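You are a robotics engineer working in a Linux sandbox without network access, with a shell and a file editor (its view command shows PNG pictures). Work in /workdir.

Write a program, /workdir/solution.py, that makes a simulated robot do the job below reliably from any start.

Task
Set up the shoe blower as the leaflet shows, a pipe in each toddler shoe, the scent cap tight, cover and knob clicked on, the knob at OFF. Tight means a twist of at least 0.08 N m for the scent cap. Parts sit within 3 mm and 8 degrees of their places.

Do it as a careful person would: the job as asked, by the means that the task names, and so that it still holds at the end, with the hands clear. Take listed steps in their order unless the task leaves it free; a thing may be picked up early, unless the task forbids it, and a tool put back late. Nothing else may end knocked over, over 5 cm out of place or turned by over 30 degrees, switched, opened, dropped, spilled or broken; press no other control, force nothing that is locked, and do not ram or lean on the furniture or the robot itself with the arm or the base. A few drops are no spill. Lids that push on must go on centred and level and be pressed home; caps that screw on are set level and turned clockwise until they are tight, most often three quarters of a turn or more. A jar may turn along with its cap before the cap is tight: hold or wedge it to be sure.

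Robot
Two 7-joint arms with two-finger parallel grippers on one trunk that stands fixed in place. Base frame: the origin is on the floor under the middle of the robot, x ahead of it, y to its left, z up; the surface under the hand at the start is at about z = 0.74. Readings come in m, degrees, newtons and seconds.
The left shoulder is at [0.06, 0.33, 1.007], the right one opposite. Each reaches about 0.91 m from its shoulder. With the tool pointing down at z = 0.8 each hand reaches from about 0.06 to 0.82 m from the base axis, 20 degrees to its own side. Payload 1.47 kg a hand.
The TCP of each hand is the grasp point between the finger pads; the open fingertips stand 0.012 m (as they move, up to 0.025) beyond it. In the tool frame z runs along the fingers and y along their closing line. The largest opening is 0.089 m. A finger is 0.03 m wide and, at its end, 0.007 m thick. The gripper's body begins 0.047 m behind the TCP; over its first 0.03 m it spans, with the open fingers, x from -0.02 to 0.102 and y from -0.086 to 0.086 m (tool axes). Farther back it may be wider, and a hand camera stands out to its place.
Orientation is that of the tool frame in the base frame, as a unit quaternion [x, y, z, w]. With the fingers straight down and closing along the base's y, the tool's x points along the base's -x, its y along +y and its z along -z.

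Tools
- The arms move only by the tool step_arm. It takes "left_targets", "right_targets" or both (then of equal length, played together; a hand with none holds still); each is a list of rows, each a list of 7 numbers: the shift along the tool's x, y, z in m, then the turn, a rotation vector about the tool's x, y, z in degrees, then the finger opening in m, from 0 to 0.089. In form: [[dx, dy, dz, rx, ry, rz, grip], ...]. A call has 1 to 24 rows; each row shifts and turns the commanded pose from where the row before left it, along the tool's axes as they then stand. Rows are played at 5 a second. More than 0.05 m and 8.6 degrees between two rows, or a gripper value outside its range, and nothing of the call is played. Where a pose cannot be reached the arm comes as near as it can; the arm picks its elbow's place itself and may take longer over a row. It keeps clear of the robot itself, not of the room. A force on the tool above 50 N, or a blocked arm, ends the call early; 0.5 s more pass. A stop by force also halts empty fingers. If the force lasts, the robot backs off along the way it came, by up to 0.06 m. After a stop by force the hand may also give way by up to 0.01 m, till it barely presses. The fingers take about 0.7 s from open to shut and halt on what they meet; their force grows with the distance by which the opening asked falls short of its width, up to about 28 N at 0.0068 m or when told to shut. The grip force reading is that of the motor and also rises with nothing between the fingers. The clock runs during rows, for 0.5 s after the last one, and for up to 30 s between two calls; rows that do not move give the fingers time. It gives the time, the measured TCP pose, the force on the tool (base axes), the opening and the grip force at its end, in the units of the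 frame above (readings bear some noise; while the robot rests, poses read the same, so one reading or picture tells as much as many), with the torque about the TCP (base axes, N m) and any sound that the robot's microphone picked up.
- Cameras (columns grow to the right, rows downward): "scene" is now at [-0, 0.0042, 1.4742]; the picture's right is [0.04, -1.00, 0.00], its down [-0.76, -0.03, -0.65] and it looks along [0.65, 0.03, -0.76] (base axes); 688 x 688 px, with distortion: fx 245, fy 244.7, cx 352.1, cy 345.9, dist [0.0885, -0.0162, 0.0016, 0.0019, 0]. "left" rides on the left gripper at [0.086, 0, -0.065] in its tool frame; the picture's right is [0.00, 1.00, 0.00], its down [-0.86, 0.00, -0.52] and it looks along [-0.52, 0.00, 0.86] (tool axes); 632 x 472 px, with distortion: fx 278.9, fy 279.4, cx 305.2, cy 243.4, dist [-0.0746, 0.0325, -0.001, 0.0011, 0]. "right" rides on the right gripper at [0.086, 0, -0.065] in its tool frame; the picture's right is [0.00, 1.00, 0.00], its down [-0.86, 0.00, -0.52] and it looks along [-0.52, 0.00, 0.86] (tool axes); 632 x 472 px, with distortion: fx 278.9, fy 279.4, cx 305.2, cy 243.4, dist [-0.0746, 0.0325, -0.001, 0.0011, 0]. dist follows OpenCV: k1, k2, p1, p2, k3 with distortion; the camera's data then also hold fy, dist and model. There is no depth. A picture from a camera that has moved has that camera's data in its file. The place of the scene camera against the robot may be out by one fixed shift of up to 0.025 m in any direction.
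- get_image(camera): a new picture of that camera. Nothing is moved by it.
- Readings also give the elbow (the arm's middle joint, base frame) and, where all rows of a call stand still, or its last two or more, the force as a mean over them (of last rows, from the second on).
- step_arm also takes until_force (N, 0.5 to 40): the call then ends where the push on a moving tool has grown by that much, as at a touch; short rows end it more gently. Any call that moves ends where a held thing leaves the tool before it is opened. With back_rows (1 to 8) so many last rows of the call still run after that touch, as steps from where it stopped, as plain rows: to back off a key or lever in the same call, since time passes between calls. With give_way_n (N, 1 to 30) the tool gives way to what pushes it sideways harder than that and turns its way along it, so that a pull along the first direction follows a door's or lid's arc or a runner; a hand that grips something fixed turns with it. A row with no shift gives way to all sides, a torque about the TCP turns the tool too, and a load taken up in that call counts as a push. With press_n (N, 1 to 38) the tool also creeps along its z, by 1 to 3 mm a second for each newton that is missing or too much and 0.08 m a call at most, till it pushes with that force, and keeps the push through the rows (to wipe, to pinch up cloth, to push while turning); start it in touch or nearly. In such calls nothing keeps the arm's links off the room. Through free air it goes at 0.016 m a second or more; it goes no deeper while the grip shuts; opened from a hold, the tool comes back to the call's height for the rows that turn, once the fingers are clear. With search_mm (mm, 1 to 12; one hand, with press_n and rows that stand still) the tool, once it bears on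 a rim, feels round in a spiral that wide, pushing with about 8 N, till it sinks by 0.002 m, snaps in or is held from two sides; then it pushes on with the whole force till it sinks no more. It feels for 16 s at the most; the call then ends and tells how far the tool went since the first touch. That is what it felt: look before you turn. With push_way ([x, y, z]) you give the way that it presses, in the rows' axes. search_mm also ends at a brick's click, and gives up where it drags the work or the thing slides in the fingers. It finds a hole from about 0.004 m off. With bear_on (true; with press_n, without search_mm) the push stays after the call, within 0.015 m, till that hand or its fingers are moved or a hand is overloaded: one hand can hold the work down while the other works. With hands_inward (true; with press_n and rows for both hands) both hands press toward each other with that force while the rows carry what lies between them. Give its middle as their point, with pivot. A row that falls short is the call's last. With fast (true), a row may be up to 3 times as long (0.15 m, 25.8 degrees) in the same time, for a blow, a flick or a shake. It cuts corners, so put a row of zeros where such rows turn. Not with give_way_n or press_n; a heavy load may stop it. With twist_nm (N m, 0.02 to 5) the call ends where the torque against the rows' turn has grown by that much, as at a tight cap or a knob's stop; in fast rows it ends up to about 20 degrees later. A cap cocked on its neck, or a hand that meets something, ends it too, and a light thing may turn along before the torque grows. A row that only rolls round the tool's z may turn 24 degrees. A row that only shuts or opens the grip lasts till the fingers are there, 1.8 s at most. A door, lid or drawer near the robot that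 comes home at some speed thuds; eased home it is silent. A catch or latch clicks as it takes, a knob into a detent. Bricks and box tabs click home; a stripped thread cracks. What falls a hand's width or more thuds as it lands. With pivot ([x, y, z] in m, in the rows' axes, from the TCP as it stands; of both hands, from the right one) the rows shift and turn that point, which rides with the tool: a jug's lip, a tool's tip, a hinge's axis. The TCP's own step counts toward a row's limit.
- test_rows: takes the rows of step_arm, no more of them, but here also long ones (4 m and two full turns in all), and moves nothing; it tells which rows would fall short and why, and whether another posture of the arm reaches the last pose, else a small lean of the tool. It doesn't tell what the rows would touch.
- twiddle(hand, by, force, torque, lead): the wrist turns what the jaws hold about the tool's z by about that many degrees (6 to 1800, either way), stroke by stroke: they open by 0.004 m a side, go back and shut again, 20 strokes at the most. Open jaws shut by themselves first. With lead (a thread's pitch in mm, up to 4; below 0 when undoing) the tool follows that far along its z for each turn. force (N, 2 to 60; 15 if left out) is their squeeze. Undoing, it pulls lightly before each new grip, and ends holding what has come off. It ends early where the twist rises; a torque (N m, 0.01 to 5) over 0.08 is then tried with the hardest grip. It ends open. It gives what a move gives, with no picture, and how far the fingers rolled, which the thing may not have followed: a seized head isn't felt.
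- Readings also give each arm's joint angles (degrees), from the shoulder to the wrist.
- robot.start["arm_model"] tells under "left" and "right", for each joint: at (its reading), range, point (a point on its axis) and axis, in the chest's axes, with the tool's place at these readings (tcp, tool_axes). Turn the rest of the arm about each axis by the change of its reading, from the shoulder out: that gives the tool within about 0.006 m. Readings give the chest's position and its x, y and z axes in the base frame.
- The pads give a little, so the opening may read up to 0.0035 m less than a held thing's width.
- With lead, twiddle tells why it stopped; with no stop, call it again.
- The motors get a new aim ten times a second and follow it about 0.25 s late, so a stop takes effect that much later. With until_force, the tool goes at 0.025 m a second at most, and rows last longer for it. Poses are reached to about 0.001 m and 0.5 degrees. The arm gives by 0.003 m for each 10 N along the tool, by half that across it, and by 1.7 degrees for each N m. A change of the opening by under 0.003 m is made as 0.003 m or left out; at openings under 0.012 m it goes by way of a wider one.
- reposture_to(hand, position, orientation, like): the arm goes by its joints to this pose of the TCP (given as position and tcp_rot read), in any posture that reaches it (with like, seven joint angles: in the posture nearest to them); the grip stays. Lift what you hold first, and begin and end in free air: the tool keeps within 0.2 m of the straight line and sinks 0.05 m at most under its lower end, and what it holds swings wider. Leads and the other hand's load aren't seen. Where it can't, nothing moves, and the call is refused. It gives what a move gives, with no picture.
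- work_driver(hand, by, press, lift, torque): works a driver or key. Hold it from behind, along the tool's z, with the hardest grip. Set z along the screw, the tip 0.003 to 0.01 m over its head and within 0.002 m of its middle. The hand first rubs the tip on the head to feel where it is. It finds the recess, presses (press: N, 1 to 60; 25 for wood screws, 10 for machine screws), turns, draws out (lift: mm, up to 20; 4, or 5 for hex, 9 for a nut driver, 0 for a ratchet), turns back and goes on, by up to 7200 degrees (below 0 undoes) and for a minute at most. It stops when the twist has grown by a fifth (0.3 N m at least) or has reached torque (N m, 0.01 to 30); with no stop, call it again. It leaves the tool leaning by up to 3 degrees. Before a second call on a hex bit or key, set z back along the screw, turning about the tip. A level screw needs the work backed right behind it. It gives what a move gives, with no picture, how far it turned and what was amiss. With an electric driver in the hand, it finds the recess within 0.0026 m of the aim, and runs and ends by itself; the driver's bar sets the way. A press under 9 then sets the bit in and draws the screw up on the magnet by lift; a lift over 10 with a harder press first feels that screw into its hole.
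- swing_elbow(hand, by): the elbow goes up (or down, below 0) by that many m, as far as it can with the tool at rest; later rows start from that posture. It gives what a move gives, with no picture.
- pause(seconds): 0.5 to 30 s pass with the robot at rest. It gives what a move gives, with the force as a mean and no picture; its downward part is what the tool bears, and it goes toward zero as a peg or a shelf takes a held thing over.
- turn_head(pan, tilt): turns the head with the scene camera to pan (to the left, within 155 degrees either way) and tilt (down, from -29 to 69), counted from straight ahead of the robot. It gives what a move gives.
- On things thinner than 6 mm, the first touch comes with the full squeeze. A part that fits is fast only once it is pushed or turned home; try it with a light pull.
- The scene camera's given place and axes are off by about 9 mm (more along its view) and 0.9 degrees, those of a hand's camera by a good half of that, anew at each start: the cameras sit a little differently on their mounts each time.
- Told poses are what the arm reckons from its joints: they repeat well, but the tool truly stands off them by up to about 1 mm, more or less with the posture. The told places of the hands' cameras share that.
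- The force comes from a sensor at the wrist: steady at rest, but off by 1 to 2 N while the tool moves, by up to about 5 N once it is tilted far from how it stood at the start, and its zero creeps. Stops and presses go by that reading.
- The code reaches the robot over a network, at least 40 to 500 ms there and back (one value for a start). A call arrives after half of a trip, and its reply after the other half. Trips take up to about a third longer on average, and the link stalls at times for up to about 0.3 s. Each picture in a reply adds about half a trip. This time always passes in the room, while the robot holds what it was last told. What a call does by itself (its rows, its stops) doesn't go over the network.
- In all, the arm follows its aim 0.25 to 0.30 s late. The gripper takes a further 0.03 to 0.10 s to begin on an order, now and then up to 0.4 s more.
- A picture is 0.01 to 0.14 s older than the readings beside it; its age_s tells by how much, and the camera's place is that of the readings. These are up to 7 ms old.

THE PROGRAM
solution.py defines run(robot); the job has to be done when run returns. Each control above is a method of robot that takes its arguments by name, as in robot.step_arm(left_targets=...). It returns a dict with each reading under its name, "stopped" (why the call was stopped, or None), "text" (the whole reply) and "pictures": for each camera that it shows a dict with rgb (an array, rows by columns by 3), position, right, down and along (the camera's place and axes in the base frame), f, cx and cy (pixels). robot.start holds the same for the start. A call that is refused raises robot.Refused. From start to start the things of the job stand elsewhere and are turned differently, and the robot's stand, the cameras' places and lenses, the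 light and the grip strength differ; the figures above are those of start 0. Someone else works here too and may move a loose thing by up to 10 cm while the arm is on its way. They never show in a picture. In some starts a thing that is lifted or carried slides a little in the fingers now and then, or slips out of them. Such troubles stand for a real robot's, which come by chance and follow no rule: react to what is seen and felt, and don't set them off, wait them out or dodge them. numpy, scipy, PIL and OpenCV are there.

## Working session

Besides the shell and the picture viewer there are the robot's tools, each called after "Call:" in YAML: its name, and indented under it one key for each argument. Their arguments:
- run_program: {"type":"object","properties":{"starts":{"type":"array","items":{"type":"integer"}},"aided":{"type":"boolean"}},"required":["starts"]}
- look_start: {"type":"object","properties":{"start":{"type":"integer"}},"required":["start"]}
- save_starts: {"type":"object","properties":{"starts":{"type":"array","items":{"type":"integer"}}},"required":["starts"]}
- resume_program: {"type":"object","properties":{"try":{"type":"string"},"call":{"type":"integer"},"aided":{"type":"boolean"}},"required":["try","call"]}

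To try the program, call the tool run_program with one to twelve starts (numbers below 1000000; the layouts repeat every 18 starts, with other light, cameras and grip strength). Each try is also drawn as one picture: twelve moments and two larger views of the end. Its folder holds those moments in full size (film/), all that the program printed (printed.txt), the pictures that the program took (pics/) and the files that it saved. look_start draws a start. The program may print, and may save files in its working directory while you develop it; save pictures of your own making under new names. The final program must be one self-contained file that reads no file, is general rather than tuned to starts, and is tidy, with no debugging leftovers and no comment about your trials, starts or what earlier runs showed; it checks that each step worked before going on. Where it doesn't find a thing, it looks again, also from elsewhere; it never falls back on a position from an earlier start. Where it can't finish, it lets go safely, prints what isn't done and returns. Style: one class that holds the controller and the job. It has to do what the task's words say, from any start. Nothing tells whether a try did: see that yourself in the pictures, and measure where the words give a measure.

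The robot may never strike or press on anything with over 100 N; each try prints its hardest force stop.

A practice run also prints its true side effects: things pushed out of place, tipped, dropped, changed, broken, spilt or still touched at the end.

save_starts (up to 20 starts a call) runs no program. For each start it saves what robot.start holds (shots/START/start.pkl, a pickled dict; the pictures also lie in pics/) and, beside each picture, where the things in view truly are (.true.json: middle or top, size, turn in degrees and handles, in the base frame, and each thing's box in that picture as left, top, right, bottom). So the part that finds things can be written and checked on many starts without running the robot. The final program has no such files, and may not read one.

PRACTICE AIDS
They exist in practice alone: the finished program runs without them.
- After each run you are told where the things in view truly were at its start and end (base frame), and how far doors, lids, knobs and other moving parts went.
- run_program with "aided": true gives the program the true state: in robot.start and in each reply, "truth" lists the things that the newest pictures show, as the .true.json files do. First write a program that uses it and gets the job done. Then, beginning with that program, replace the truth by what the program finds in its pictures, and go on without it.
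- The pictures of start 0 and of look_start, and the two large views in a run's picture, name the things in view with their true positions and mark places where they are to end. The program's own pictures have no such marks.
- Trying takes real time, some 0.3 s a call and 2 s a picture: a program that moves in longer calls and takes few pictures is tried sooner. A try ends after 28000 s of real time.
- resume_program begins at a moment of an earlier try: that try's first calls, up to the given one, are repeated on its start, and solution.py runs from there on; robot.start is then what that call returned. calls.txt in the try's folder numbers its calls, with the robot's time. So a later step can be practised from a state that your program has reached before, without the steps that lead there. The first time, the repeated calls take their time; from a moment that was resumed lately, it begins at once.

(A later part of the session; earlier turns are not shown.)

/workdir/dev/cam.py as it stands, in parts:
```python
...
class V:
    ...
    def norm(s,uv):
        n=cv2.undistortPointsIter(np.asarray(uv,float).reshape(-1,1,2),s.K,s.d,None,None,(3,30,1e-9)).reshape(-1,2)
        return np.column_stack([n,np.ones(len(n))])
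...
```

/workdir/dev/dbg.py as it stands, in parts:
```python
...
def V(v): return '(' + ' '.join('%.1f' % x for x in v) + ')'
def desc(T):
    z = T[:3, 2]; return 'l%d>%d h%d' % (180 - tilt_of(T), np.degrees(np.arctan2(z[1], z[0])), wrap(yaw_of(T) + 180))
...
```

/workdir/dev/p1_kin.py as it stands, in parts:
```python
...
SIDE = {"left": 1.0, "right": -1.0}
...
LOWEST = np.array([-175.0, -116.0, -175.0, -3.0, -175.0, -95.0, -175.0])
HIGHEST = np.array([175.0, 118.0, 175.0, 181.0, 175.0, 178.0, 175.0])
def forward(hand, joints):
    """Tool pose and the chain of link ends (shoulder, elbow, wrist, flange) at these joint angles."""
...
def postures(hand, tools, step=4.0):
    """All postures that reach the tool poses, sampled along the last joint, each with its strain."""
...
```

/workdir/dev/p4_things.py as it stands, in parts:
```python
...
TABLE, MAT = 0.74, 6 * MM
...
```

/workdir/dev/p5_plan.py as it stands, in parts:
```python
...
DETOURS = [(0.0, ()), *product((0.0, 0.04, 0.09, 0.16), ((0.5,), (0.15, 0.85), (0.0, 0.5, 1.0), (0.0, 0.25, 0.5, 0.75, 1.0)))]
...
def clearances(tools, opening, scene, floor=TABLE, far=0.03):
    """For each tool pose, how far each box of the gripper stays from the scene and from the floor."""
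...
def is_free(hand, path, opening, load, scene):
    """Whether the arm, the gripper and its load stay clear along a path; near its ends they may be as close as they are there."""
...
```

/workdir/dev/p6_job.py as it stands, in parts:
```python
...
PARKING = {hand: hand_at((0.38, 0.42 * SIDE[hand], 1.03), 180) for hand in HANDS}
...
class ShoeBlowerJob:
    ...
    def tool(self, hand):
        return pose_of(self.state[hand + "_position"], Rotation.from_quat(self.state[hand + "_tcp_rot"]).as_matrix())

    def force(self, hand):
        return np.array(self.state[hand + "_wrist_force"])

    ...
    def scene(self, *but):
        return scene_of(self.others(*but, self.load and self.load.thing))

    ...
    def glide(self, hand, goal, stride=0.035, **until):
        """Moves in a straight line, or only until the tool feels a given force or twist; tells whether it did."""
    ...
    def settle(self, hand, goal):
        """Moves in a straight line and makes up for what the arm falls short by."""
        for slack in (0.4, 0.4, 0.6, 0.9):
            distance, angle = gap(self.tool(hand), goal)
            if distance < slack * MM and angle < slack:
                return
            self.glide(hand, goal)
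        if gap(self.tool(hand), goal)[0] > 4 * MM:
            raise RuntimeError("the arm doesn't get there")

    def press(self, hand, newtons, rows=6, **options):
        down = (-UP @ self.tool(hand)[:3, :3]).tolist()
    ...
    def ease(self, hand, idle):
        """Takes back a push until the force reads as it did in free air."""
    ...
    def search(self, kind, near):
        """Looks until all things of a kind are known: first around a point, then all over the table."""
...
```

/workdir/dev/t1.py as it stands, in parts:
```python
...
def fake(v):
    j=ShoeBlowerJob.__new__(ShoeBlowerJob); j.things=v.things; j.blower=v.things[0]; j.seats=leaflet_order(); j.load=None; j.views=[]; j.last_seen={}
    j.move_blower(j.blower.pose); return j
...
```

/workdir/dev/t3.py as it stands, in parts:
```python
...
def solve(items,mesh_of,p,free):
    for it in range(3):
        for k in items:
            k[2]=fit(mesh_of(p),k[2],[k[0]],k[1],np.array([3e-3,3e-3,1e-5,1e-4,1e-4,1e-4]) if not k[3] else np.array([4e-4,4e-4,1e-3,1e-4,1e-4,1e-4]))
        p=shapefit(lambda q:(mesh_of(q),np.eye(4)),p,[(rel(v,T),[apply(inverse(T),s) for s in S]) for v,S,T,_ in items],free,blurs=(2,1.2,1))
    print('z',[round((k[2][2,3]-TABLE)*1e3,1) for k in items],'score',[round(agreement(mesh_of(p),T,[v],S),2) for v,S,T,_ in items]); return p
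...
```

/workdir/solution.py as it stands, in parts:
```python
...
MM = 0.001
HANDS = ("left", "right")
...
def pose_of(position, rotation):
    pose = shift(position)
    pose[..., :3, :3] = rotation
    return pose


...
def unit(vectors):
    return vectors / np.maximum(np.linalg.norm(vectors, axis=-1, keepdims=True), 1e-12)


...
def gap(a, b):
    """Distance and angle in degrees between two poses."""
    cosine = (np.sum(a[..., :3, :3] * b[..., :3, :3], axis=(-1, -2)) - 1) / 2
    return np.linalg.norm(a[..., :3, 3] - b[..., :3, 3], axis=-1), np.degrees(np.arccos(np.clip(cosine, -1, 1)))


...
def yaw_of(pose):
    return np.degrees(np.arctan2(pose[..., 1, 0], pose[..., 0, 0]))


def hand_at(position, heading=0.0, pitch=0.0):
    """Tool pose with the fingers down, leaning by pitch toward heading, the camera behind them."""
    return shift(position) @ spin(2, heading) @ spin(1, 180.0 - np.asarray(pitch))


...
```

```bash
cd /workdir && export OMP_NUM_THREADS=1 && python3 - <<'EOF'
def sub(f,a,b):
    s=open(f).read(); assert s.count(a)==1,(f,a,s.count(a)); open(f,'w').write(s.replace(a,b))
J='dev/p6_job.py'
sub(J,'''        """Moves in a straight line and makes up for what the arm falls short by."""
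''','''        """Moves in a straight line and makes up for what the arm falls short by, unless something is in the way."""
        idle = self.force(hand)
''')
sub(J,'''            self.glide(hand, goal)
        if gap(self.tool(hand), goal)[0] > 4 * MM:''','''            self.glide(hand, goal)
            if np.linalg.norm(self.force(hand) - idle) > 6:
                self.ease(hand, idle)
                return
        if gap(self.tool(hand), goal)[0] > 4 * MM:''')
EOF
cat > dev/c4.py <<'EOF'
exec(open('/workdir/dev/h5.py').read().split("if __name__=='__main__':\n    v=pic")[0])
def drawn2(hand,joints,position,way,w):
    weights=np.array([1,1,1,1,.6,1,.1])
    for _ in range(6):
        T=forward(hand,joints+np.r_[np.zeros((1,7)),np.diag(weights)])[0]; places=np.c_[T[:,:3,3],w*T[:,:3,2]]
        slopes=(places[1:]-places[0]).T
        step=slopes.T@np.linalg.solve(slopes@slopes.T+1e-6*np.eye(6),np.r_[position,w*way]-places[0])
        joints=np.clip(joints+weights*step,LOWEST+3,HIGHEST-3)
    return joints
def path2(w):
  def f(hand,first,last,height,shares):
    A,B=forward(hand,[first,last])[0]; a,b=A[:3,3],B[:3,3]; level=max(a[2],b[2],min(max(a[2],b[2])+height,TABLE+.45))
    return [first,*[drawn2(hand,first+s*(last-first),np.r_[a[:2]+s*(b-a)[:2],level],unit(A[:3,2]+s*(B-A)[:3,2]),w) for s in shares],last]
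  return f
v=pic(55,324); j=fake(v); sc=j.scene(); Q={'left':[],'right':[]}
for f in glob.glob('/workdir/runs/020*/moves.txt'):
    L=open(f).read().split('\n')
    for l,n in zip(L,L[1:]):
        m=re.search(r'repo (\w).*(\[-?\d+, -?\d+, -?\d+, -?\d+, .*\])',l)
        if m and 'repo' not in n: Q['left' if m[1]=='l' else 'right'].append(eval(m[2]))
rng=np.random.default_rng(1); R=[]; t0=time.time()
while time.time()-t0<400 and len(R)<250:
    hand=HANDS[len(R)%2]; q=np.array(Q[hand],float); p=np.exp((q[:,3]>135)*2.); a,b=q[rng.choice(len(q),2,p=p/p.sum())]
    goal=PARKING[hand] if rng.random()<.3 else forward(hand,b)[0]
    if clearances(np.array([goal,forward(hand,a)[0]]),.06,sc).min()<.005: continue
    joints,strain=postures(hand,goal,2.0); strain=strain+np.abs(joints-a).sum(1)/300; r=[]
    for fn in (joint_path,path2(.05),path2(.2)):
        r.append(next((k for k,(i,d) in enumerate(product(np.argsort(strain)[:12:4],DETOURS)) if np.isfinite(strain[i]) and is_free(hand,fn(hand,a,joints[i],*d),.06,np.zeros((0,3)),sc)),99))
    R.append(r)
R=np.array(R); print(len(R),'fail',(R==99).sum(0),'both',((R[:,0]==99)&(R[:,2]==99)).sum(),'>4',(R>4).sum(0),'direct',(R==0).sum(0))
EOF
python3 dev/c4.py
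```

```text
250 fail [ 5  3  4] both 4 >4 [ 13  11  12] direct [ 212  212  212]
```

```bash
cd /workdir && export OMP_NUM_THREADS=1 && python3 - <<'EOF'
s=open('dev/c4.py').read()
s=s[:s.index('rng=np.random')]+'''
def way(hand,a,goal,fn):
    joints,strain=postures(hand,goal,2.0); strain=strain+np.abs(joints-a).sum(1)/300
    return next((joints[i] for i,d in product(np.argsort(strain)[:12:4],DETOURS) if np.isfinite(strain[i]) and is_free(hand,fn(hand,a,joints[i],*d),.06,np.zeros((0,3)),sc)),None)
rng=np.random.default_rng(1); n=0; fn=path2(.05); t0=time.time()
while time.time()-t0<300 and n<500:
    hand=HANDS[n%2]; q=np.array(Q[hand],float); p=np.exp((q[:,3]>135)*2.); a,b=q[rng.choice(len(q),2,p=p/p.sum())]
    goal=PARKING[hand] if rng.random()<.3 else forward(hand,b)[0]; A=forward(hand,a)[0]
    if n==0: a=np.array(v.state['left_joint angles']); goal=PARKING[hand]; A=forward(hand,a)[0]
    if clearances(np.array([goal,A]),.06,sc).min()<.005: continue
    n+=1
    if way(hand,a,goal,fn) is None:
        r=[]
        for rot in (A[:3,:3],goal[:3,:3],hand_at((0,0,0),yaw_of(A)+180)[:3,:3]):
            m=way(hand,a,pose_of((.45,.25*SIDE[hand],TABLE+.28),rot),fn); r.append(0 if m is None else 1 if way(hand,m,goal,fn) is None else 2)
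        print(n,hand,a,V(A[:3,3]*1e3),desc(A),'->',V(goal[:3,3]*1e3),desc(goal),r)
print(n)
'''
open('dev/c4.py','w').write(s)
EOF
python3 dev/c4.py
```

```text
1 left [ -76.2   19.4  130.6  151.5  -40.    36.2 -113.6] (289.5 22.4 863.5) l13>-20 h-19 -> (380.0 420.0 1030.0) l0>180 h-180 [2, 2, 2]
53 left [-86.  20. 128. 152.  -9.  31. -41.] (318.7 42.3 867.5) l14>-91 h89 -> (380.0 420.0 1030.0) l0>180 h-180 [2, 2, 2]
87 left [ -76.   20.  131.  151.  -40.   37. -114.] (289.2 19.3 868.8) l14>-21 h-20 -> (380.0 420.0 1030.0) l0>180 h-180 [2, 2, 1]
91 left [ -76.   20.  131.  151.  -40.   37. -114.] (289.2 19.3 868.8) l14>-21 h-20 -> (380.0 420.0 1030.0) l0>180 h-180 [2, 2, 1]
285 left [-86.  20. 128. 152.  -9.  31. -41.] (318.7 42.3 867.5) l14>-91 h89 -> (380.0 420.0 1030.0) l0>180 h-180 [2, 2, 2]
403 left [-86.  20. 128. 152.  -9.  31. -41.] (318.7 42.3 867.5) l14>-91 h89 -> (380.0 420.0 1030.0) l0>180 h-180 [2, 2, 2]
500
```

```bash
cd /workdir; ls; ls dev; wc -l dev/p*.py dev/dbg.py; cat dev/mk.sh
```

```text
dev
dev_bak4
dev_bak5
dev_bak6
dev_bak7
pics
runs
shots
solution.py
start0
v
base.py
c1.py
c2.py
c3.py
c4.py
cam.py
colours.pkl
dbg.py
dv.py
e1.py
e10.py
e2.py
e20.py
e3.py
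e4.py
e5.py
e6.py
e7.py
e8.py
e9.py
f1.py
f2.py
f3.py
f4.py
f5.py
f6.py
found.pkl
found0.pkl
found1.pkl
g1.py
g10.py
g11.py
g12.py
g13.py
g14.py
g2.py
g3.py
g4.py
g5.py
g6.py
g7.py
g8.py
g9.py
h1.py
h2.py
h3.py
h4.py
h5.py
i1.py
i2.py
i3.py
k1.py
k2.py
k3.py
k4.py
k5.py
lay.py
lay2.py
lg.sh
m1.py
m2.py
m3.py
mk.sh
mont.py
o.py
p0_head.py
p1_kin.py
p2_mesh.py
p3_vision.py
p4_things.py
p5_plan.py
p6_job.py
shoe.npy
slip.py
sm.sh
t1.py
t2.py
t3.py
t4.py
t5.py
x.py
   100 dev/p0_head.py
    55 dev/p1_kin.py
   108 dev/p2_mesh.py
   385 dev/p3_vision.py
   183 dev/p4_things.py
   212 dev/p5_plan.py
   785 dev/p6_job.py
   115 dev/dbg.py
  1943 total
#!/bin/bash
# mk.sh final | mk.sh dbg [seat indices as python list]
cd /workdir/dev; P="p0_head.py p1_kin.py p2_mesh.py p3_vision.py p4_things.py p5_plan.py p6_job.py"
if [ "$1" = final ]; then cat $P > ../solution.py; else (cat $P dbg.py; echo "ONLY = ${2:-None}") > ../solution.py; fi
cd ..; python3 -c "import solution" && wc -l solution.py
```

```bash
cd /workdir; cat dev/p6_job.py
```

```text
# ---------------------------------------------------------------- the job

CAMERA_AT, CAMERA_ALONG = np.array([0.086, 0.0, -0.0645]), np.array([-0.5165, 0.0, 0.8563])
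CRUISE = TABLE + 0.105
PARKING = {hand: hand_at((0.38, 0.42 * SIDE[hand], 1.03), 180) for hand in HANDS}
# Camera places (x, y, height, heading, pitch) and the zones that they show, all counted from the blower.
SURVEY = {"left": ((-0.21, 0.02, 0.25, 0, 12), (-0.31, 0.22, 0.32, 35, 0), (-0.06, 0.17, 0.29, 85, 0), (-0.10, 0.44, 0.32, -65, 0)),
          "right": ((-0.21, -0.16, 0.25, 55, 12), (-0.33, -0.34, 0.32, -20, 0), (-0.12, -0.17, 0.28, -85, 0), (-0.06, -0.56, 0.29, 80, 0))}
ZONES, ZONE_SIZE = np.array([(-0.02, 0.39, 0.0), (-0.12, -0.38, 0.0)]), np.array([0.34, 0.22, 0.0])
STEADY = np.array([MM, MM, MM, 0.002, 0.002, 0.002])
RESTING = np.array([1.5 * MM, 1.5 * MM, 0.1 * MM, 0.001, 0.001, 0.04])
GUIDED = np.array([0.3 * MM, 0.3 * MM, 4 * MM, 0.003, 0.003, 0.01])


def make_place(pose, depth=0.0):
    """A place to put a part: how deep it goes in, how much of that takes a push, and the kind that belongs there for good."""
    return Record(pose=pose, depth=depth, snug=0.0, kind=None, flaw=0.0)


def make_seat(kind, at, z, depth=0.0, snug=0.0, turn=0.0, settling=np.eye(4)):
    """A part's place on the blower, and how the part moves after it is put there."""
    local = shift(np.multiply((*at, z), MM)) @ spin(2, turn)
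    return Record(pose=None, depth=depth * MM, snug=snug * MM, kind=kind, flaw=0.0, local=local, settling=settling,
                  part=None, fast=False, pushes=0, tries=0, done=False)


def seated_guesses(seat):
    """Where a part may stand that a seat guides: at any height from home to barely in."""
    poses = [blend(seat.pose @ seat.settling, shift(0, 0, 0.7 * seat.depth) @ seat.pose, share) for share in (0, 0.5, 1)]
    return [(pose, GUIDED, WIDE[2:]) for pose in poses if seat.depth and seat.kind is not PIPE]


def is_toppled(thing):
    return thing.kind in SHOES and tilt_of(thing.pose) > 50


def leaflet_order():
    droop = shift(-8 * MM, 0, 1.7 * MM) @ spin(1, -9)
    return [make_seat(CARTRIDGE, NECK, 66.3, 25, 19), make_seat(FILTER, SLOT, 67.4, 27, 19), make_seat(KNOB, SHAFT, 55.4, 10.5, 2),
            make_seat(CAP, NECK, 82, 3.7, settling=shift(0, 0, -6 * MM)), make_seat(COVER, SLOT, 79.5, 7, 3),
            *[make_seat(RISER, (0, y), 70, 19.7) for y in SPIGOTS],
            *[make_seat(RED_SHOE if y > 0 else BLUE_SHOE, (SHOE_X, y), 6, turn=180) for y in sorted(SPIGOTS, key=abs, reverse=True)],
            *[make_seat(PIPE, (0, y), 120, 16.5, settling=droop) for y in SPIGOTS]]


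class ShoeBlowerJob:
    """Moves the arms, keeps track of the things and sets the blower up. A step that goes wrong raises RuntimeError."""

    def __init__(self, robot):
        self.robot, self.state = robot, robot.start
        self.grip = dict.fromkeys(HANDS, OPEN)
        self.errors = {camera: np.zeros(10) for camera in ("scene", *HANDS)}
        self.white = dict.fromkeys(self.errors, (200, 197, 180))
        self.seats, self.things, self.views = leaflet_order(), [], []
        self.blower, self.load, self.last_seen = None, None, {}
        self.busy, self.snapped = set(HANDS), False

    # ------------------------------------------------------------ moving

    def tool(self, hand):
        return pose_of(self.state[hand + "_position"], Rotation.from_quat(self.state[hand + "_tcp_rot"]).as_matrix())

    def force(self, hand):
        return np.array(self.state[hand + "_wrist_force"])

    def others(self, *but):
        return [thing for thing in self.things if not any(thing is other for other in but)]

    def scene(self, *but):
        return scene_of(self.others(*but, self.load and self.load.thing))

    def step(self, hand, changes, **options):
        """Plays changes of the tool's pose, and tells why they were stopped, if they were."""
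        turns = Rotation.from_matrix(changes[:, :3, :3]).as_rotvec(degrees=True)
        rows = np.c_[changes[:, :3, 3], turns, np.full(len(changes), self.grip[hand])].tolist()
        for first in range(0, len(rows), 24):
            try:
                self.state = self.robot.step_arm(**{hand + "_targets": rows[first:first + 24]}, **options)
            except self.robot.Refused as refusal:
                raise RuntimeError(f"a move was refused ({refusal})") from refusal
            for sound in re.findall("snap|click|pop", str(self.state.get("heard"))):
                self.snapped = sound != "pop"
            self.check_load()
            if self.state["stopped"]:
                break
        return self.state["stopped"]

    def stay(self, hand, rows, **options):
        return self.step(hand, shift(np.zeros((rows, 3))), **options)

    def set_grip(self, hand, opening):
        if self.grip[hand] != opening:
            self.grip[hand] = opening
            self.stay(hand, 1)

    def check_load(self):
        if self.load and self.state[self.load.hand + "_gripper_width"] < 0.5 * self.load.grasp.width:
            thing = self.load.thing
            thing.pose = self.tool(self.load.hand)
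            self.release()
            self.lose(thing, "it slipped out of the fingers")

    def glide(self, hand, goal, stride=0.035, **until):
        """Moves in a straight line, or only until the tool feels a given force or twist; tells whether it did."""
        start = self.tool(hand)
        distance, angle = gap(start, goal)
        poses = np.array([blend(start, goal, share) for share in np.linspace(0, 1, int(max(distance / stride, angle / 7)) + 2)])
        stopped = self.step(hand, inverse(poses[:-1]) @ poses[1:], **until)
        if stopped and not until:
            raise RuntimeError(stopped)
        return bool(stopped)

    def settle(self, hand, goal):
        """Moves in a straight line and makes up for what the arm falls short by, unless something is in the way."""
        idle = self.force(hand)
        for slack in (0.4, 0.4, 0.6, 0.9):
            distance, angle = gap(self.tool(hand), goal)
            if distance < slack * MM and angle < slack:
                return
            self.glide(hand, goal)
            if np.linalg.norm(self.force(hand) - idle) > 6:
                self.ease(hand, idle)
                return
        if gap(self.tool(hand), goal)[0] > 4 * MM:
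            raise RuntimeError("the arm doesn't get there")

    def press(self, hand, newtons, rows=6, **options):
        down = (-UP @ self.tool(hand)[:3, :3]).tolist()
        return self.stay(hand, rows, press_n=newtons, push_way=down, **(options or {"give_way_n": 1}))

    def ease(self, hand, idle):
        """Takes back a push until the force reads as it did in free air."""
        for _ in range(4):
            push = self.force(hand) - idle
            if np.linalg.norm(push) < 3:
                return
            if push[2] > 8:
                self.press(hand, push[2] / 3)
            else:
                self.step(hand, shift([np.clip(push, -8, 8) @ self.tool(hand)[:3, :3] * 0.2 * MM]))

    def load_points(self):
        return apply(self.load.hold, self.load.thing.kind.mesh.skin[::12]) if self.load else np.zeros((0, 3))

    def aloft(self, hand, pose):
        """The pose raised until the fingers and their load pass over loose things, as far as the arm reaches."""
        lowest = apply(pose, np.r_[self.load_points(), [[0, 0, 0.025]]])[:, 2].min()
        poses = shift(np.outer(np.linspace(max(CRUISE - lowest, 0), 0, 6), UP)) @ pose
        return poses[np.argmax(np.isfinite(postures(hand, poses)[1].min(1)))]

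    def travel(self, hand, goal):
        """Brings a hand to a pose from above, with the other hand out of its way."""
        for other in self.busy - {hand}:
            self.park(other)
        self.busy.add(hand)
        top = self.aloft(hand, goal)
        self.swing(hand, top)
        return top

    def park(self, hand):
        self.swing(hand, PARKING[hand])
        self.busy.discard(hand)

    def swing(self, hand, goal):
        """Rises, then goes by the joints along a path that is free."""
        rise = self.aloft(hand, self.tool(hand))
        if gap(rise, self.tool(hand))[0] > 5 * MM:
            self.glide(hand, rise)
        scene, (joints, strain) = self.scene(), postures(hand, goal, 2.0)
        strain = strain + np.abs(joints - self.state[hand + "_joint angles"]).sum(1) / 300
        strain[np.isfinite(strain)] += 10 * (arm_clearance(forward(hand, joints[np.isfinite(strain)])[1], scene) < 0.012)
        opening = np.clip(self.state[hand + "_gripper_width"], 0, OPEN)
        paths = (joint_path(hand, np.array(self.state[hand + "_joint angles"]), joints[index], *detour)
                 for index, detour in product(np.argsort(strain)[:12:4], DETOURS) if np.isfinite(strain[index]))
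        free = (path for path in paths if is_free(hand, path, opening, self.load_points(), scene))
        if not any(self.follow(hand, path[1:], goal) for path in islice(free, 5)):
            raise RuntimeError("no free way was found")

    def follow(self, hand, path, goal):
        """Goes through postures, the last of which reaches the goal; tells whether the robot accepted them."""
        for joints, pose in zip(path, [*forward(hand, path)[0][:-1], goal]):
            try:
                self.state = self.robot.reposture_to(hand=hand, position=pose[:3, 3].tolist(), like=joints.tolist(),
                                                     orientation=Rotation.from_matrix(pose[:3, :3]).as_quat().tolist())
            except self.robot.Refused:
                return False
            self.check_load()
            if self.state["stopped"]:
                raise RuntimeError(self.state["stopped"])
        return True

    # ------------------------------------------------------------ looking

    def view_of(self, camera, picture):
        hand, view = camera if camera in HANDS else HANDS[0], make_view(picture)
        view.tool, view.opening = self.tool(hand), self.state[hand + "_gripper_width"]
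        return settle_view(view, self.errors[camera], self.white[camera])

    def snap(self, camera):
        self.state = self.robot.pause(seconds=0.5)
        self.check_load()
        return self.view_of(camera, self.robot.get_image(camera=camera)["pictures"][camera])

    def snap_from(self, hand, pose):
        if gap(self.travel(hand, pose), pose)[0] > MM:
            self.glide(hand, pose)
        return self.snap(hand)

    def look(self, point, earlier, distance):
        """A picture of a point from a side that the earlier ones don't show, or None if the hands can't get one."""
        heading, pitch = np.array(list(product(range(0, 360, 20), (-12, 0, 14)))).T
        tools = hand_at(point, heading, pitch) @ shift(-CAMERA_AT - distance * CAMERA_ALONG)
        scene, ways = self.scene(), -tools[:, :3, :3] @ CAMERA_ALONG
        sight = scene.tree.query(point + ways[:, None] * np.arange(0.04, distance, 0.008)[:, None], distance_upper_bound=0.04)[0]
        cost = 2 * np.exp(-np.square(sight / 0.012)).sum(1) + (pitch < 0)
        for view in earlier:
            cost += 8 * np.exp(-np.sum((ways - unit(view.pose[:3, 3] - point)) ** 2, 1) / 0.6) * shows(view, point)
        cost = cost + [efforts(tools, self.grip[hand], scene, TABLE + 0.07, [hand])[0] + 2 * (hand not in self.busy)
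                       + gap(tools, self.tool(hand))[1] / 120 + 30 * np.maximum(-SIDE[hand] * tools[:, 1, 3] - 0.05, 0) for hand in HANDS]
        for side, index in zip(*np.unravel_index(np.argsort(cost, None)[:4], cost.shape)):
            if np.isfinite(cost[side, index]):
                with suppress(RuntimeError):
                    return self.snap_from(HANDS[side], tools[index])
        return None

    def screens(self, but):
        return screens_of(self.others(but))

    def blower_near(self, point, views):
        """The blower's pose as some pictures show it around a point."""
        mesh, pose = around(BLOWER.mesh, apply(inverse(self.blower.pose), point[None]), 0.1), self.blower.pose
        return best_fit(mesh, views, self.screens(self.blower), [(pose, STEADY, FINE), (pose, SLID, WIDE)])[1]

    def anchor(self, view, point):
        """Makes up for a posture's own small error by the blower's edges around a point, and returns the change."""
        change = self.blower.pose @ inverse(self.blower_near(point, [view]))
        view.pose, view.tool, view.hand = change @ view.pose, change @ view.tool, apply(change, view.hand)
        return change

    def move_blower(self, pose):
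        pose = shift(*pose[:2, 3], TABLE) @ spin(2, yaw_of(pose))
        for seat in self.seats:
            seat.pose = pose @ seat.local
            if seat.done:
                seat.part.pose = pose @ inverse(self.blower.pose) @ seat.part.pose
        self.blower.pose = pose

    def blower_views(self):
        """Ever more pictures that may show the blower."""
        for camera, picture in self.robot.start["pictures"].items():
            if camera in HANDS:
                yield self.view_of(camera, picture)
        for hand in HANDS:
            self.park(hand)
        yield self.snap("scene")
        for hand, heading in product(HANDS, (0, 35, -35)):
            with suppress(RuntimeError):
                yield self.snap_from(hand, hand_at((0.42, 0.18 * SIDE[hand], 1.08), heading))

    def find_blower(self):
        for view in self.blower_views():
            match, pose = spot_blower(view)
            if match > 0.45:
                self.blower = Record(kind=BLOWER, pose=pose)
                self.things.append(self.blower)
                return
        raise RuntimeError("the blower wasn't found")

    def survey(self):
        """Looks at the blower and at both sides of it, which also calibrates the hands' cameras."""
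        poses = []
        for hand, places in SURVEY.items():
            views, errors, pose = [], self.errors[hand], None
            for *position, heading, pitch in places:
                with suppress(RuntimeError):
                    views.append(self.snap_from(hand, self.blower.pose @ hand_at(position, heading, pitch) @ shift(-CAMERA_AT)))
                    if pose is None:
                        match, pose = spot_blower(views[0])
                        pose = pose if match > 0.35 else self.blower.pose
                    errors, pose = calibrate(views, errors, pose, (12, 8, 5.5, 4, 2.5, 1.5))
                    self.white[hand] = deck_colour(views, pose)
                    views = [settle_view(view, errors, self.white[hand]) for view in views]
            if len(views) < 2:
                raise RuntimeError(f"the {hand} hand can't get a look at the blower")
            self.errors[hand], pose = calibrate(views, errors, pose, (2.5, 1.5, 1, 1))
            self.views += [settle_view(view, self.errors[hand], self.white[hand]) for view in views]
            poses.append(pose)
        self.move_blower(blend(*poses, 0.5))
        for kind in PARTS:
            self.find(kind, apply(self.blower.pose, ZONES), ZONE_SIZE, 0.07)
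< truncated lines 293-494 >
...      raise RuntimeError("it can't be put down as it is held")
        place, twin = np.unravel_index(effort.argmin(), ends.shape[:2])
        return places[place], ends[place, twin]

    def hover(self, place, end):
        """Brings the held part just above a place, and returns the tool's pose that puts it there."""
        load = self.load
        for _ in range(3):
            planned = end @ inverse(load.hold)
            self.travel(load.hand, shift(0, 0, HOVER) @ planned)
            aim = planned
            for height in (HOVER, place.depth + 5 * MM):
                self.settle(load.hand, shift(0, 0, height) @ aim)
                aim = self.take_aim(place, end)
                distance, angle = gap(end @ inverse(load.hold), planned)
                if distance > 4 * MM or angle > 5:
                    break
            else:
                self.settle(load.hand, shift(0, 0, place.depth + 3 * MM) @ aim)
                return aim
            place, end = self.easiest_end([place])
        raise RuntimeError("it keeps sliding in the fingers")

    def slide(self, place, end):
        """Corrects a held part that is nearly at its place without lifting it."""
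        aim, tool = self.take_aim(place, end), self.tool(self.load.hand)
        level = pose_of(np.r_[aim[:2, 3], tool[2, 3]], aim[:3, :3])
        self.glide(self.load.hand, level, 2 * MM, **({"twist_nm": 0.4} if gap(level, tool)[1] > 3 else {}))
        return aim

    def put(self, place, aim):
        """Sets the held part down or into a seat; the fingers stay shut."""
        hand = self.load.hand
        idle = self.force(hand)
        self.glide(hand, shift(0, 0, -5 * MM) @ aim, 2 * MM, until_force=2.5)
        entered = not place.depth or self.enter(hand, aim, (place.depth + place.snug) / 2)
        if entered and place.depth:
            self.push(hand, place, aim[2, 3], 10 if not place.snug else 22 if place.kind is KNOB else 29)
        self.ease(hand, idle)
        self.load.thing.pose = self.tool(hand) @ self.load.hold
        if not entered:
            raise RuntimeError("it doesn't go in")

    def enter(self, hand, aim, rim):
        """Feels a part into its seat with a light push; tells whether it has come below the rim, and where it should be."""
        self.press(hand, 3)
        for spiral in (2, 5):
            if self.tool(hand)[2, 3] > aim[2, 3] + rim:
                self.press(hand, 8, search_mm=spiral)
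                self.press(hand, 4)
        offset = (self.tool(hand) - aim)[:3, 3]
        return -4 * MM < offset[2] < rim + MM and np.linalg.norm(offset[:2]) < 7 * MM

    def push(self, hand, place, level, most):
        """Pushes down ever harder until the part snaps in, or until the tool has come to a level and sinks no more."""
        clicks = place.kind in (KNOB, COVER) and not self.snapped
        for newtons in np.minimum((7, 12, 18, 24, 29, 33, 38, 38, 38, 38), most).tolist():
            before = self.tool(hand)[2, 3]
            self.press(hand, newtons, 14 if newtons == 38 else 6)
            height = self.tool(hand)[2, 3]
            arrived = height < level + 0.5 * MM and newtons >= most / 2 and not clicks
            spent = newtons == most and (self.load or not clicks)
            if clicks and self.snapped or height < level - 2.5 * MM or before - height < 0.3 * MM and (arrived or spent):
                return

    def release(self):
        load, self.load = self.load, None
        if load:
            self.set_grip(load.hand, load.grasp.opening)

    def withdraw(self, hand):
        self.glide(hand, self.tool(hand) @ shift(0, 0, -STAND_OFF), 0.02)

    def let_go(self):
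        """Sets a held part down on the table, as well as its hold allows."""
        if self.load:
            hand, thing = self.load.hand, self.load.thing
            with suppress(RuntimeError):
                self.glide(hand, shift(0, 0, 0.03) @ self.tool(hand), 0.01)
                place, end = self.easiest_end([station for station in self.stations(thing) if not station.depth] or [make_place(self.load.start)])
                self.put(place, self.hover(place, end))
                self.release()
                self.withdraw(hand)
                self.examine(thing, place, [self.snap(hand)])
        if self.load:
            with suppress(RuntimeError):
                spot = self.stations(thing)[0].pose[:3, 3] if self.stations(thing) else self.load.start[:3, 3]
                self.travel(hand, pose_of(spot + 0.12 * UP, self.tool(hand)[:3, :3]))
            with suppress(RuntimeError):
                self.glide(hand, pose_of(np.r_[self.tool(hand)[:2, 3], TABLE], self.tool(hand)[:3, :3]), 4 * MM, until_force=3)
                thing.pose = self.tool(hand) @ self.load.hold
                self.release()
                self.withdraw(hand)

    # ------------------------------------------------------------ finishing a part

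    def cap_stroke(self, cap):
        """The longest clockwise stroke on the cap: a carry whose start is the stroke's, with its angle."""
        effort, strokes = grasp_efforts(CAP, cap.pose, self.scene(cap)), []
        for side, twin, index in np.argwhere(effort < 5):
            ahead = effort[side, (twin - np.arange(9)) % len(CAP.twins), index]
            steps = int(np.argmax(np.r_[ahead >= 5, True])) - 1
            strokes += [Record(cost=ahead[:steps + 1].mean() + CAP.grasps[index].flaw - steps, thing=cap, hand=HANDS[side],
                               grasp=CAP.grasps[index], start=cap.pose @ CAP.twins[twin], angle=15 * steps)] * (steps > 0)
        if not strokes:
            raise RuntimeError("no hand can turn it")
        return min(strokes, key=lambda stroke: stroke.cost)

    def turn(self, hand, seat, angle, **options):
        """Turns the tool clockwise about a seat's axis, and tells why it was stopped, if it was."""
        tool, count = self.tool(hand), int(np.ceil(abs(angle) / 5))
        row = twist(np.r_[0, 0, 0, -UP @ tool[:3, :3] * np.radians(angle) / count])
        return self.step(hand, np.tile(row, (count, 1, 1)), pivot=apply(inverse(tool), seat.pose[None, :3, 3])[0].tolist(), **options)

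    def twist_cap(self, seat, stroke):
        """Takes the cap, turns it under a light push and lets go; returns how far it went and whether it resisted."""
        hand, idle = stroke.hand, self.force(stroke.hand)
        self.take(stroke)
        first = self.tool(hand)
        try:
            self.press(hand, 4)
            stopped = self.turn(hand, seat, stroke.angle, press_n=4, push_way=(-UP @ first[:3, :3]).tolist(), twist_nm=0.3)
            self.ease(hand, idle)
            seat.part.pose = pose_of(np.r_[seat.pose[:2, 3], (self.tool(hand) @ self.load.hold)[2, 3]], seat.part.pose[:3, :3])
        finally:
            self.release()
        return gap(first, self.tool(hand))[1], "torque" in (stopped or "")

    def screw(self, seat):
        """Turns the cap stroke by stroke until it resists at the start of a fresh stroke too."""
        stroke, stops = self.cap_stroke(seat.part), 0
        self.reach_for(stroke)
        for _ in range(int(900 / stroke.angle) + 3):
            turned, tight = self.twist_cap(seat, stroke)
            stops = stops + 1 if tight and turned < 20 else int(tight)
            if stops > 1:
                break
            self.turn(stroke.hand, seat, -turned)
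            self.settle(stroke.hand, seat.part.pose @ stroke.grasp.pose)
        self.withdraw(stroke.hand)
        seat.fast = stops > 1
        self.examine(seat.part, seat, [self.snap(stroke.hand)])

    def push_home(self, seat):
        """Presses a part that stands too high in its middle, with the lower edge of the shut finger tips."""
        part = seat.part
        top = np.r_[seat.pose[:2, 3], apply(part.pose, part.kind.hull)[:, 2].max() + 2 * MM]
        heading, pitch = np.array(list(product(range(0, 360, 15), (-30, -20, -10, 10, 20, 30)))).T
        tools = hand_at(top, heading, pitch) @ shift(np.outer(np.sign(pitch), (-0.014, 0, 0)) - reach_of(0.0) * UP)
        effort = efforts(tools, 0.0, self.scene(part)) + (pitch / 18) ** 2
        if not np.isfinite(effort.min()):
            raise RuntimeError("no hand can press it")
        side, index = np.unravel_index(effort.argmin(), effort.shape)
        hand = HANDS[side]
        self.travel(hand, shift(0, 0, HOVER) @ tools[index])
        self.set_grip(hand, 0.0)
        self.settle(hand, shift(0, 0, 8 * MM) @ tools[index])
        idle = self.force(hand)
        self.glide(hand, shift(0, 0, -0.01) @ tools[index], 2 * MM, until_force=2.5)
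        self.push(hand, seat, -np.inf, 38 if seat.snug else 10)
        if seat.pushes and seat.snug and not self.snapped:
            self.press(hand, 30)
        if seat.pushes and seat.snug and not self.snapped:
            self.step(hand, shift(np.tile(-UP @ self.tool(hand)[:3, :3] * 2 * MM, (6, 1))))
        seat.pushes += 1
        self.ease(hand, idle)
        self.glide(hand, shift(0, 0, HOVER) @ self.tool(hand))
        self.set_grip(hand, OPEN / 2)
        self.examine(part, seat, [self.snap(hand)])

    def misfit(self, seat, part):
        """How far a part stands off a seat sideways, upward and in angle."""
        rests = seat.pose @ seat.settling @ seat.kind.twins
        offset, angle = part.pose[:3, 3] - rests[0, :3, 3], gap(rests, part.pose)[1].min()
        return np.linalg.norm(offset[:2]), offset[2], lean_of(part.pose) if len(rests) > 8 and angle < 90 else angle

    def is_in(self, seat, part):
        sideways, height, angle = self.misfit(seat, part)
        return seat.depth and sideways < 5 * MM and angle < 6 and height < max(seat.depth, 8 * MM)

    def stands_proud(self, seat):
        if seat.kind in (KNOB, CAP, COVER) and not seat.fast and seat.pushes < 3:
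            return True
        return self.misfit(seat, seat.part)[1] > (2.5 if seat.pushes or seat.kind in (CAP, PIPE) else 1.3) * MM

    def takes_push(self, seat):
        """Whether a push may still bring a part home; one that stays cocked has to be put on anew."""
        straight = self.misfit(seat, seat.part)[0] < 2 * MM and lean_of(seat.part.pose) < 3
        return self.stands_proud(seat) and seat.pushes < (3 if straight else 1)

    def is_home(self, seat):
        """Whether a seat's part is in place; the first tries at one that nothing guides have to leave a margin."""
        sideways, _, angle = self.misfit(seat, seat.part)
        margin = 0.65 if seat.kind in (*SHOES, PIPE) and not seat.done and seat.tries < 5 else 0.95
        return sideways < margin * (6 if seat.kind is PIPE else 3) * MM and angle < margin * 8 and not self.stands_proud(seat)

    # ------------------------------------------------------------ the order of work

    def carry(self, seat):
        """Carries a part one stage toward a seat, or a thing out of its way, and checks where it has come to."""
        carry = self.plan(seat)
        self.unseat(carry.thing, seat)
        offset, angle = (carry.end - carry.start)[:3, 3], gap(carry.start, carry.end)[1]
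        near = carry.place.kind and np.all(np.abs(offset) < (0.012, 0.012, 4 * MM)) and (seat.fast or angle < 14 and not seat.snug)
        try:
            self.reach_for(carry)
            self.take(carry)
            if near:
                self.put(carry.place, self.slide(carry.place, carry.end))
            else:
                seat.fast, seat.pushes, self.snapped = False, 0, False
                self.lift()
                self.put(carry.place, self.hover(carry.place, carry.end))
        except RuntimeError:
            carry.grasp.flaw += 1.5
            raise
        self.release()
        self.withdraw(carry.hand)
        self.examine(carry.thing, seat if carry.place.kind else carry.place, [self.snap(carry.hand)])

    def advance(self, seat):
        """Does the next thing that a seat needs, and checks what came of it."""
        for kind in PARTS:
            if len(self.all_of(kind)) < kind.count:
                self.search(kind, self.last_seen[kind.name])
                seat.part = self.things[-1] if kind is seat.kind else seat.part
        seated = [part for part in self.spare(seat.kind) if self.is_in(seat, part)]
        seat.part, self.snapped = seated[0] if seated else seat.part, seat.fast
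        if seated and seat.kind is CAP:
            self.screw(seat)
        elif seated and self.takes_push(seat):
            self.push_home(seat)
        elif seat.part and self.is_home(seat):
            self.examine(seat.part, seat, [])
        else:
            self.carry(seat)
        seat.fast = seat.fast if seat.kind is CAP else self.snapped
        seat.done = self.is_home(seat)

    def inspect(self, seats):
        """Makes sure that the parts which sit loosely in these seats are still there."""
        views = []
        for seat in seats:
            if seat.done and seat.kind in (RISER, *SHOES, PIPE):
                with suppress(RuntimeError):
                    point = apply(seat.part.pose, seat.kind.hull).mean(0)
                    close = [view for view in views if shows(view, point) and np.linalg.norm(view.pose[:3, 3] - point) < 0.25]
                    self.examine(seat.part, seat, close)
                    views += [view for view in close if not any(view is other for other in views)]
                    seat.done = self.is_home(seat)

    def fill_seats(self):
        """Works at the first open seat until none is left."""
        while not all(seat.done for seat in self.seats):
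            seat = next(seat for seat in self.seats if not seat.done)
            seat.tries += 1
            if seat.tries > 20:
                raise RuntimeError(f"the {seat.kind.name} didn't get to its place")
            try:
                self.advance(seat)
            except RuntimeError as trouble:
                print(f"{seat.kind.name}: {trouble}")
                self.let_go()
                self.inspect([other for other in self.seats if seat.kind is PIPE and other.local[1, 3] == seat.local[1, 3]])

    def assemble(self):
        """Fills the seats, then looks the work over and mends what has shifted."""
        self.fill_seats()
        for _ in range(3):
            self.inspect([seat for seat in self.seats if seat.kind is not RISER])
            if all(seat.done for seat in self.seats):
                return
            self.fill_seats()

    def run(self):
        try:
            self.find_blower()
            self.survey()
            self.assemble()
        except RuntimeError as trouble:
            print(f"Stopped: {trouble}")
        finally:
            self.let_go()
            for hand in list(self.busy):
                with suppress(RuntimeError):
                    self.park(hand)
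        missing = [seat.kind.name for seat in self.seats if not seat.done]
        print("Not done: " + ", ".join(missing) if missing else "The shoe blower is set up.")


def run(robot):
    ShoeBlowerJob(robot).run()
```

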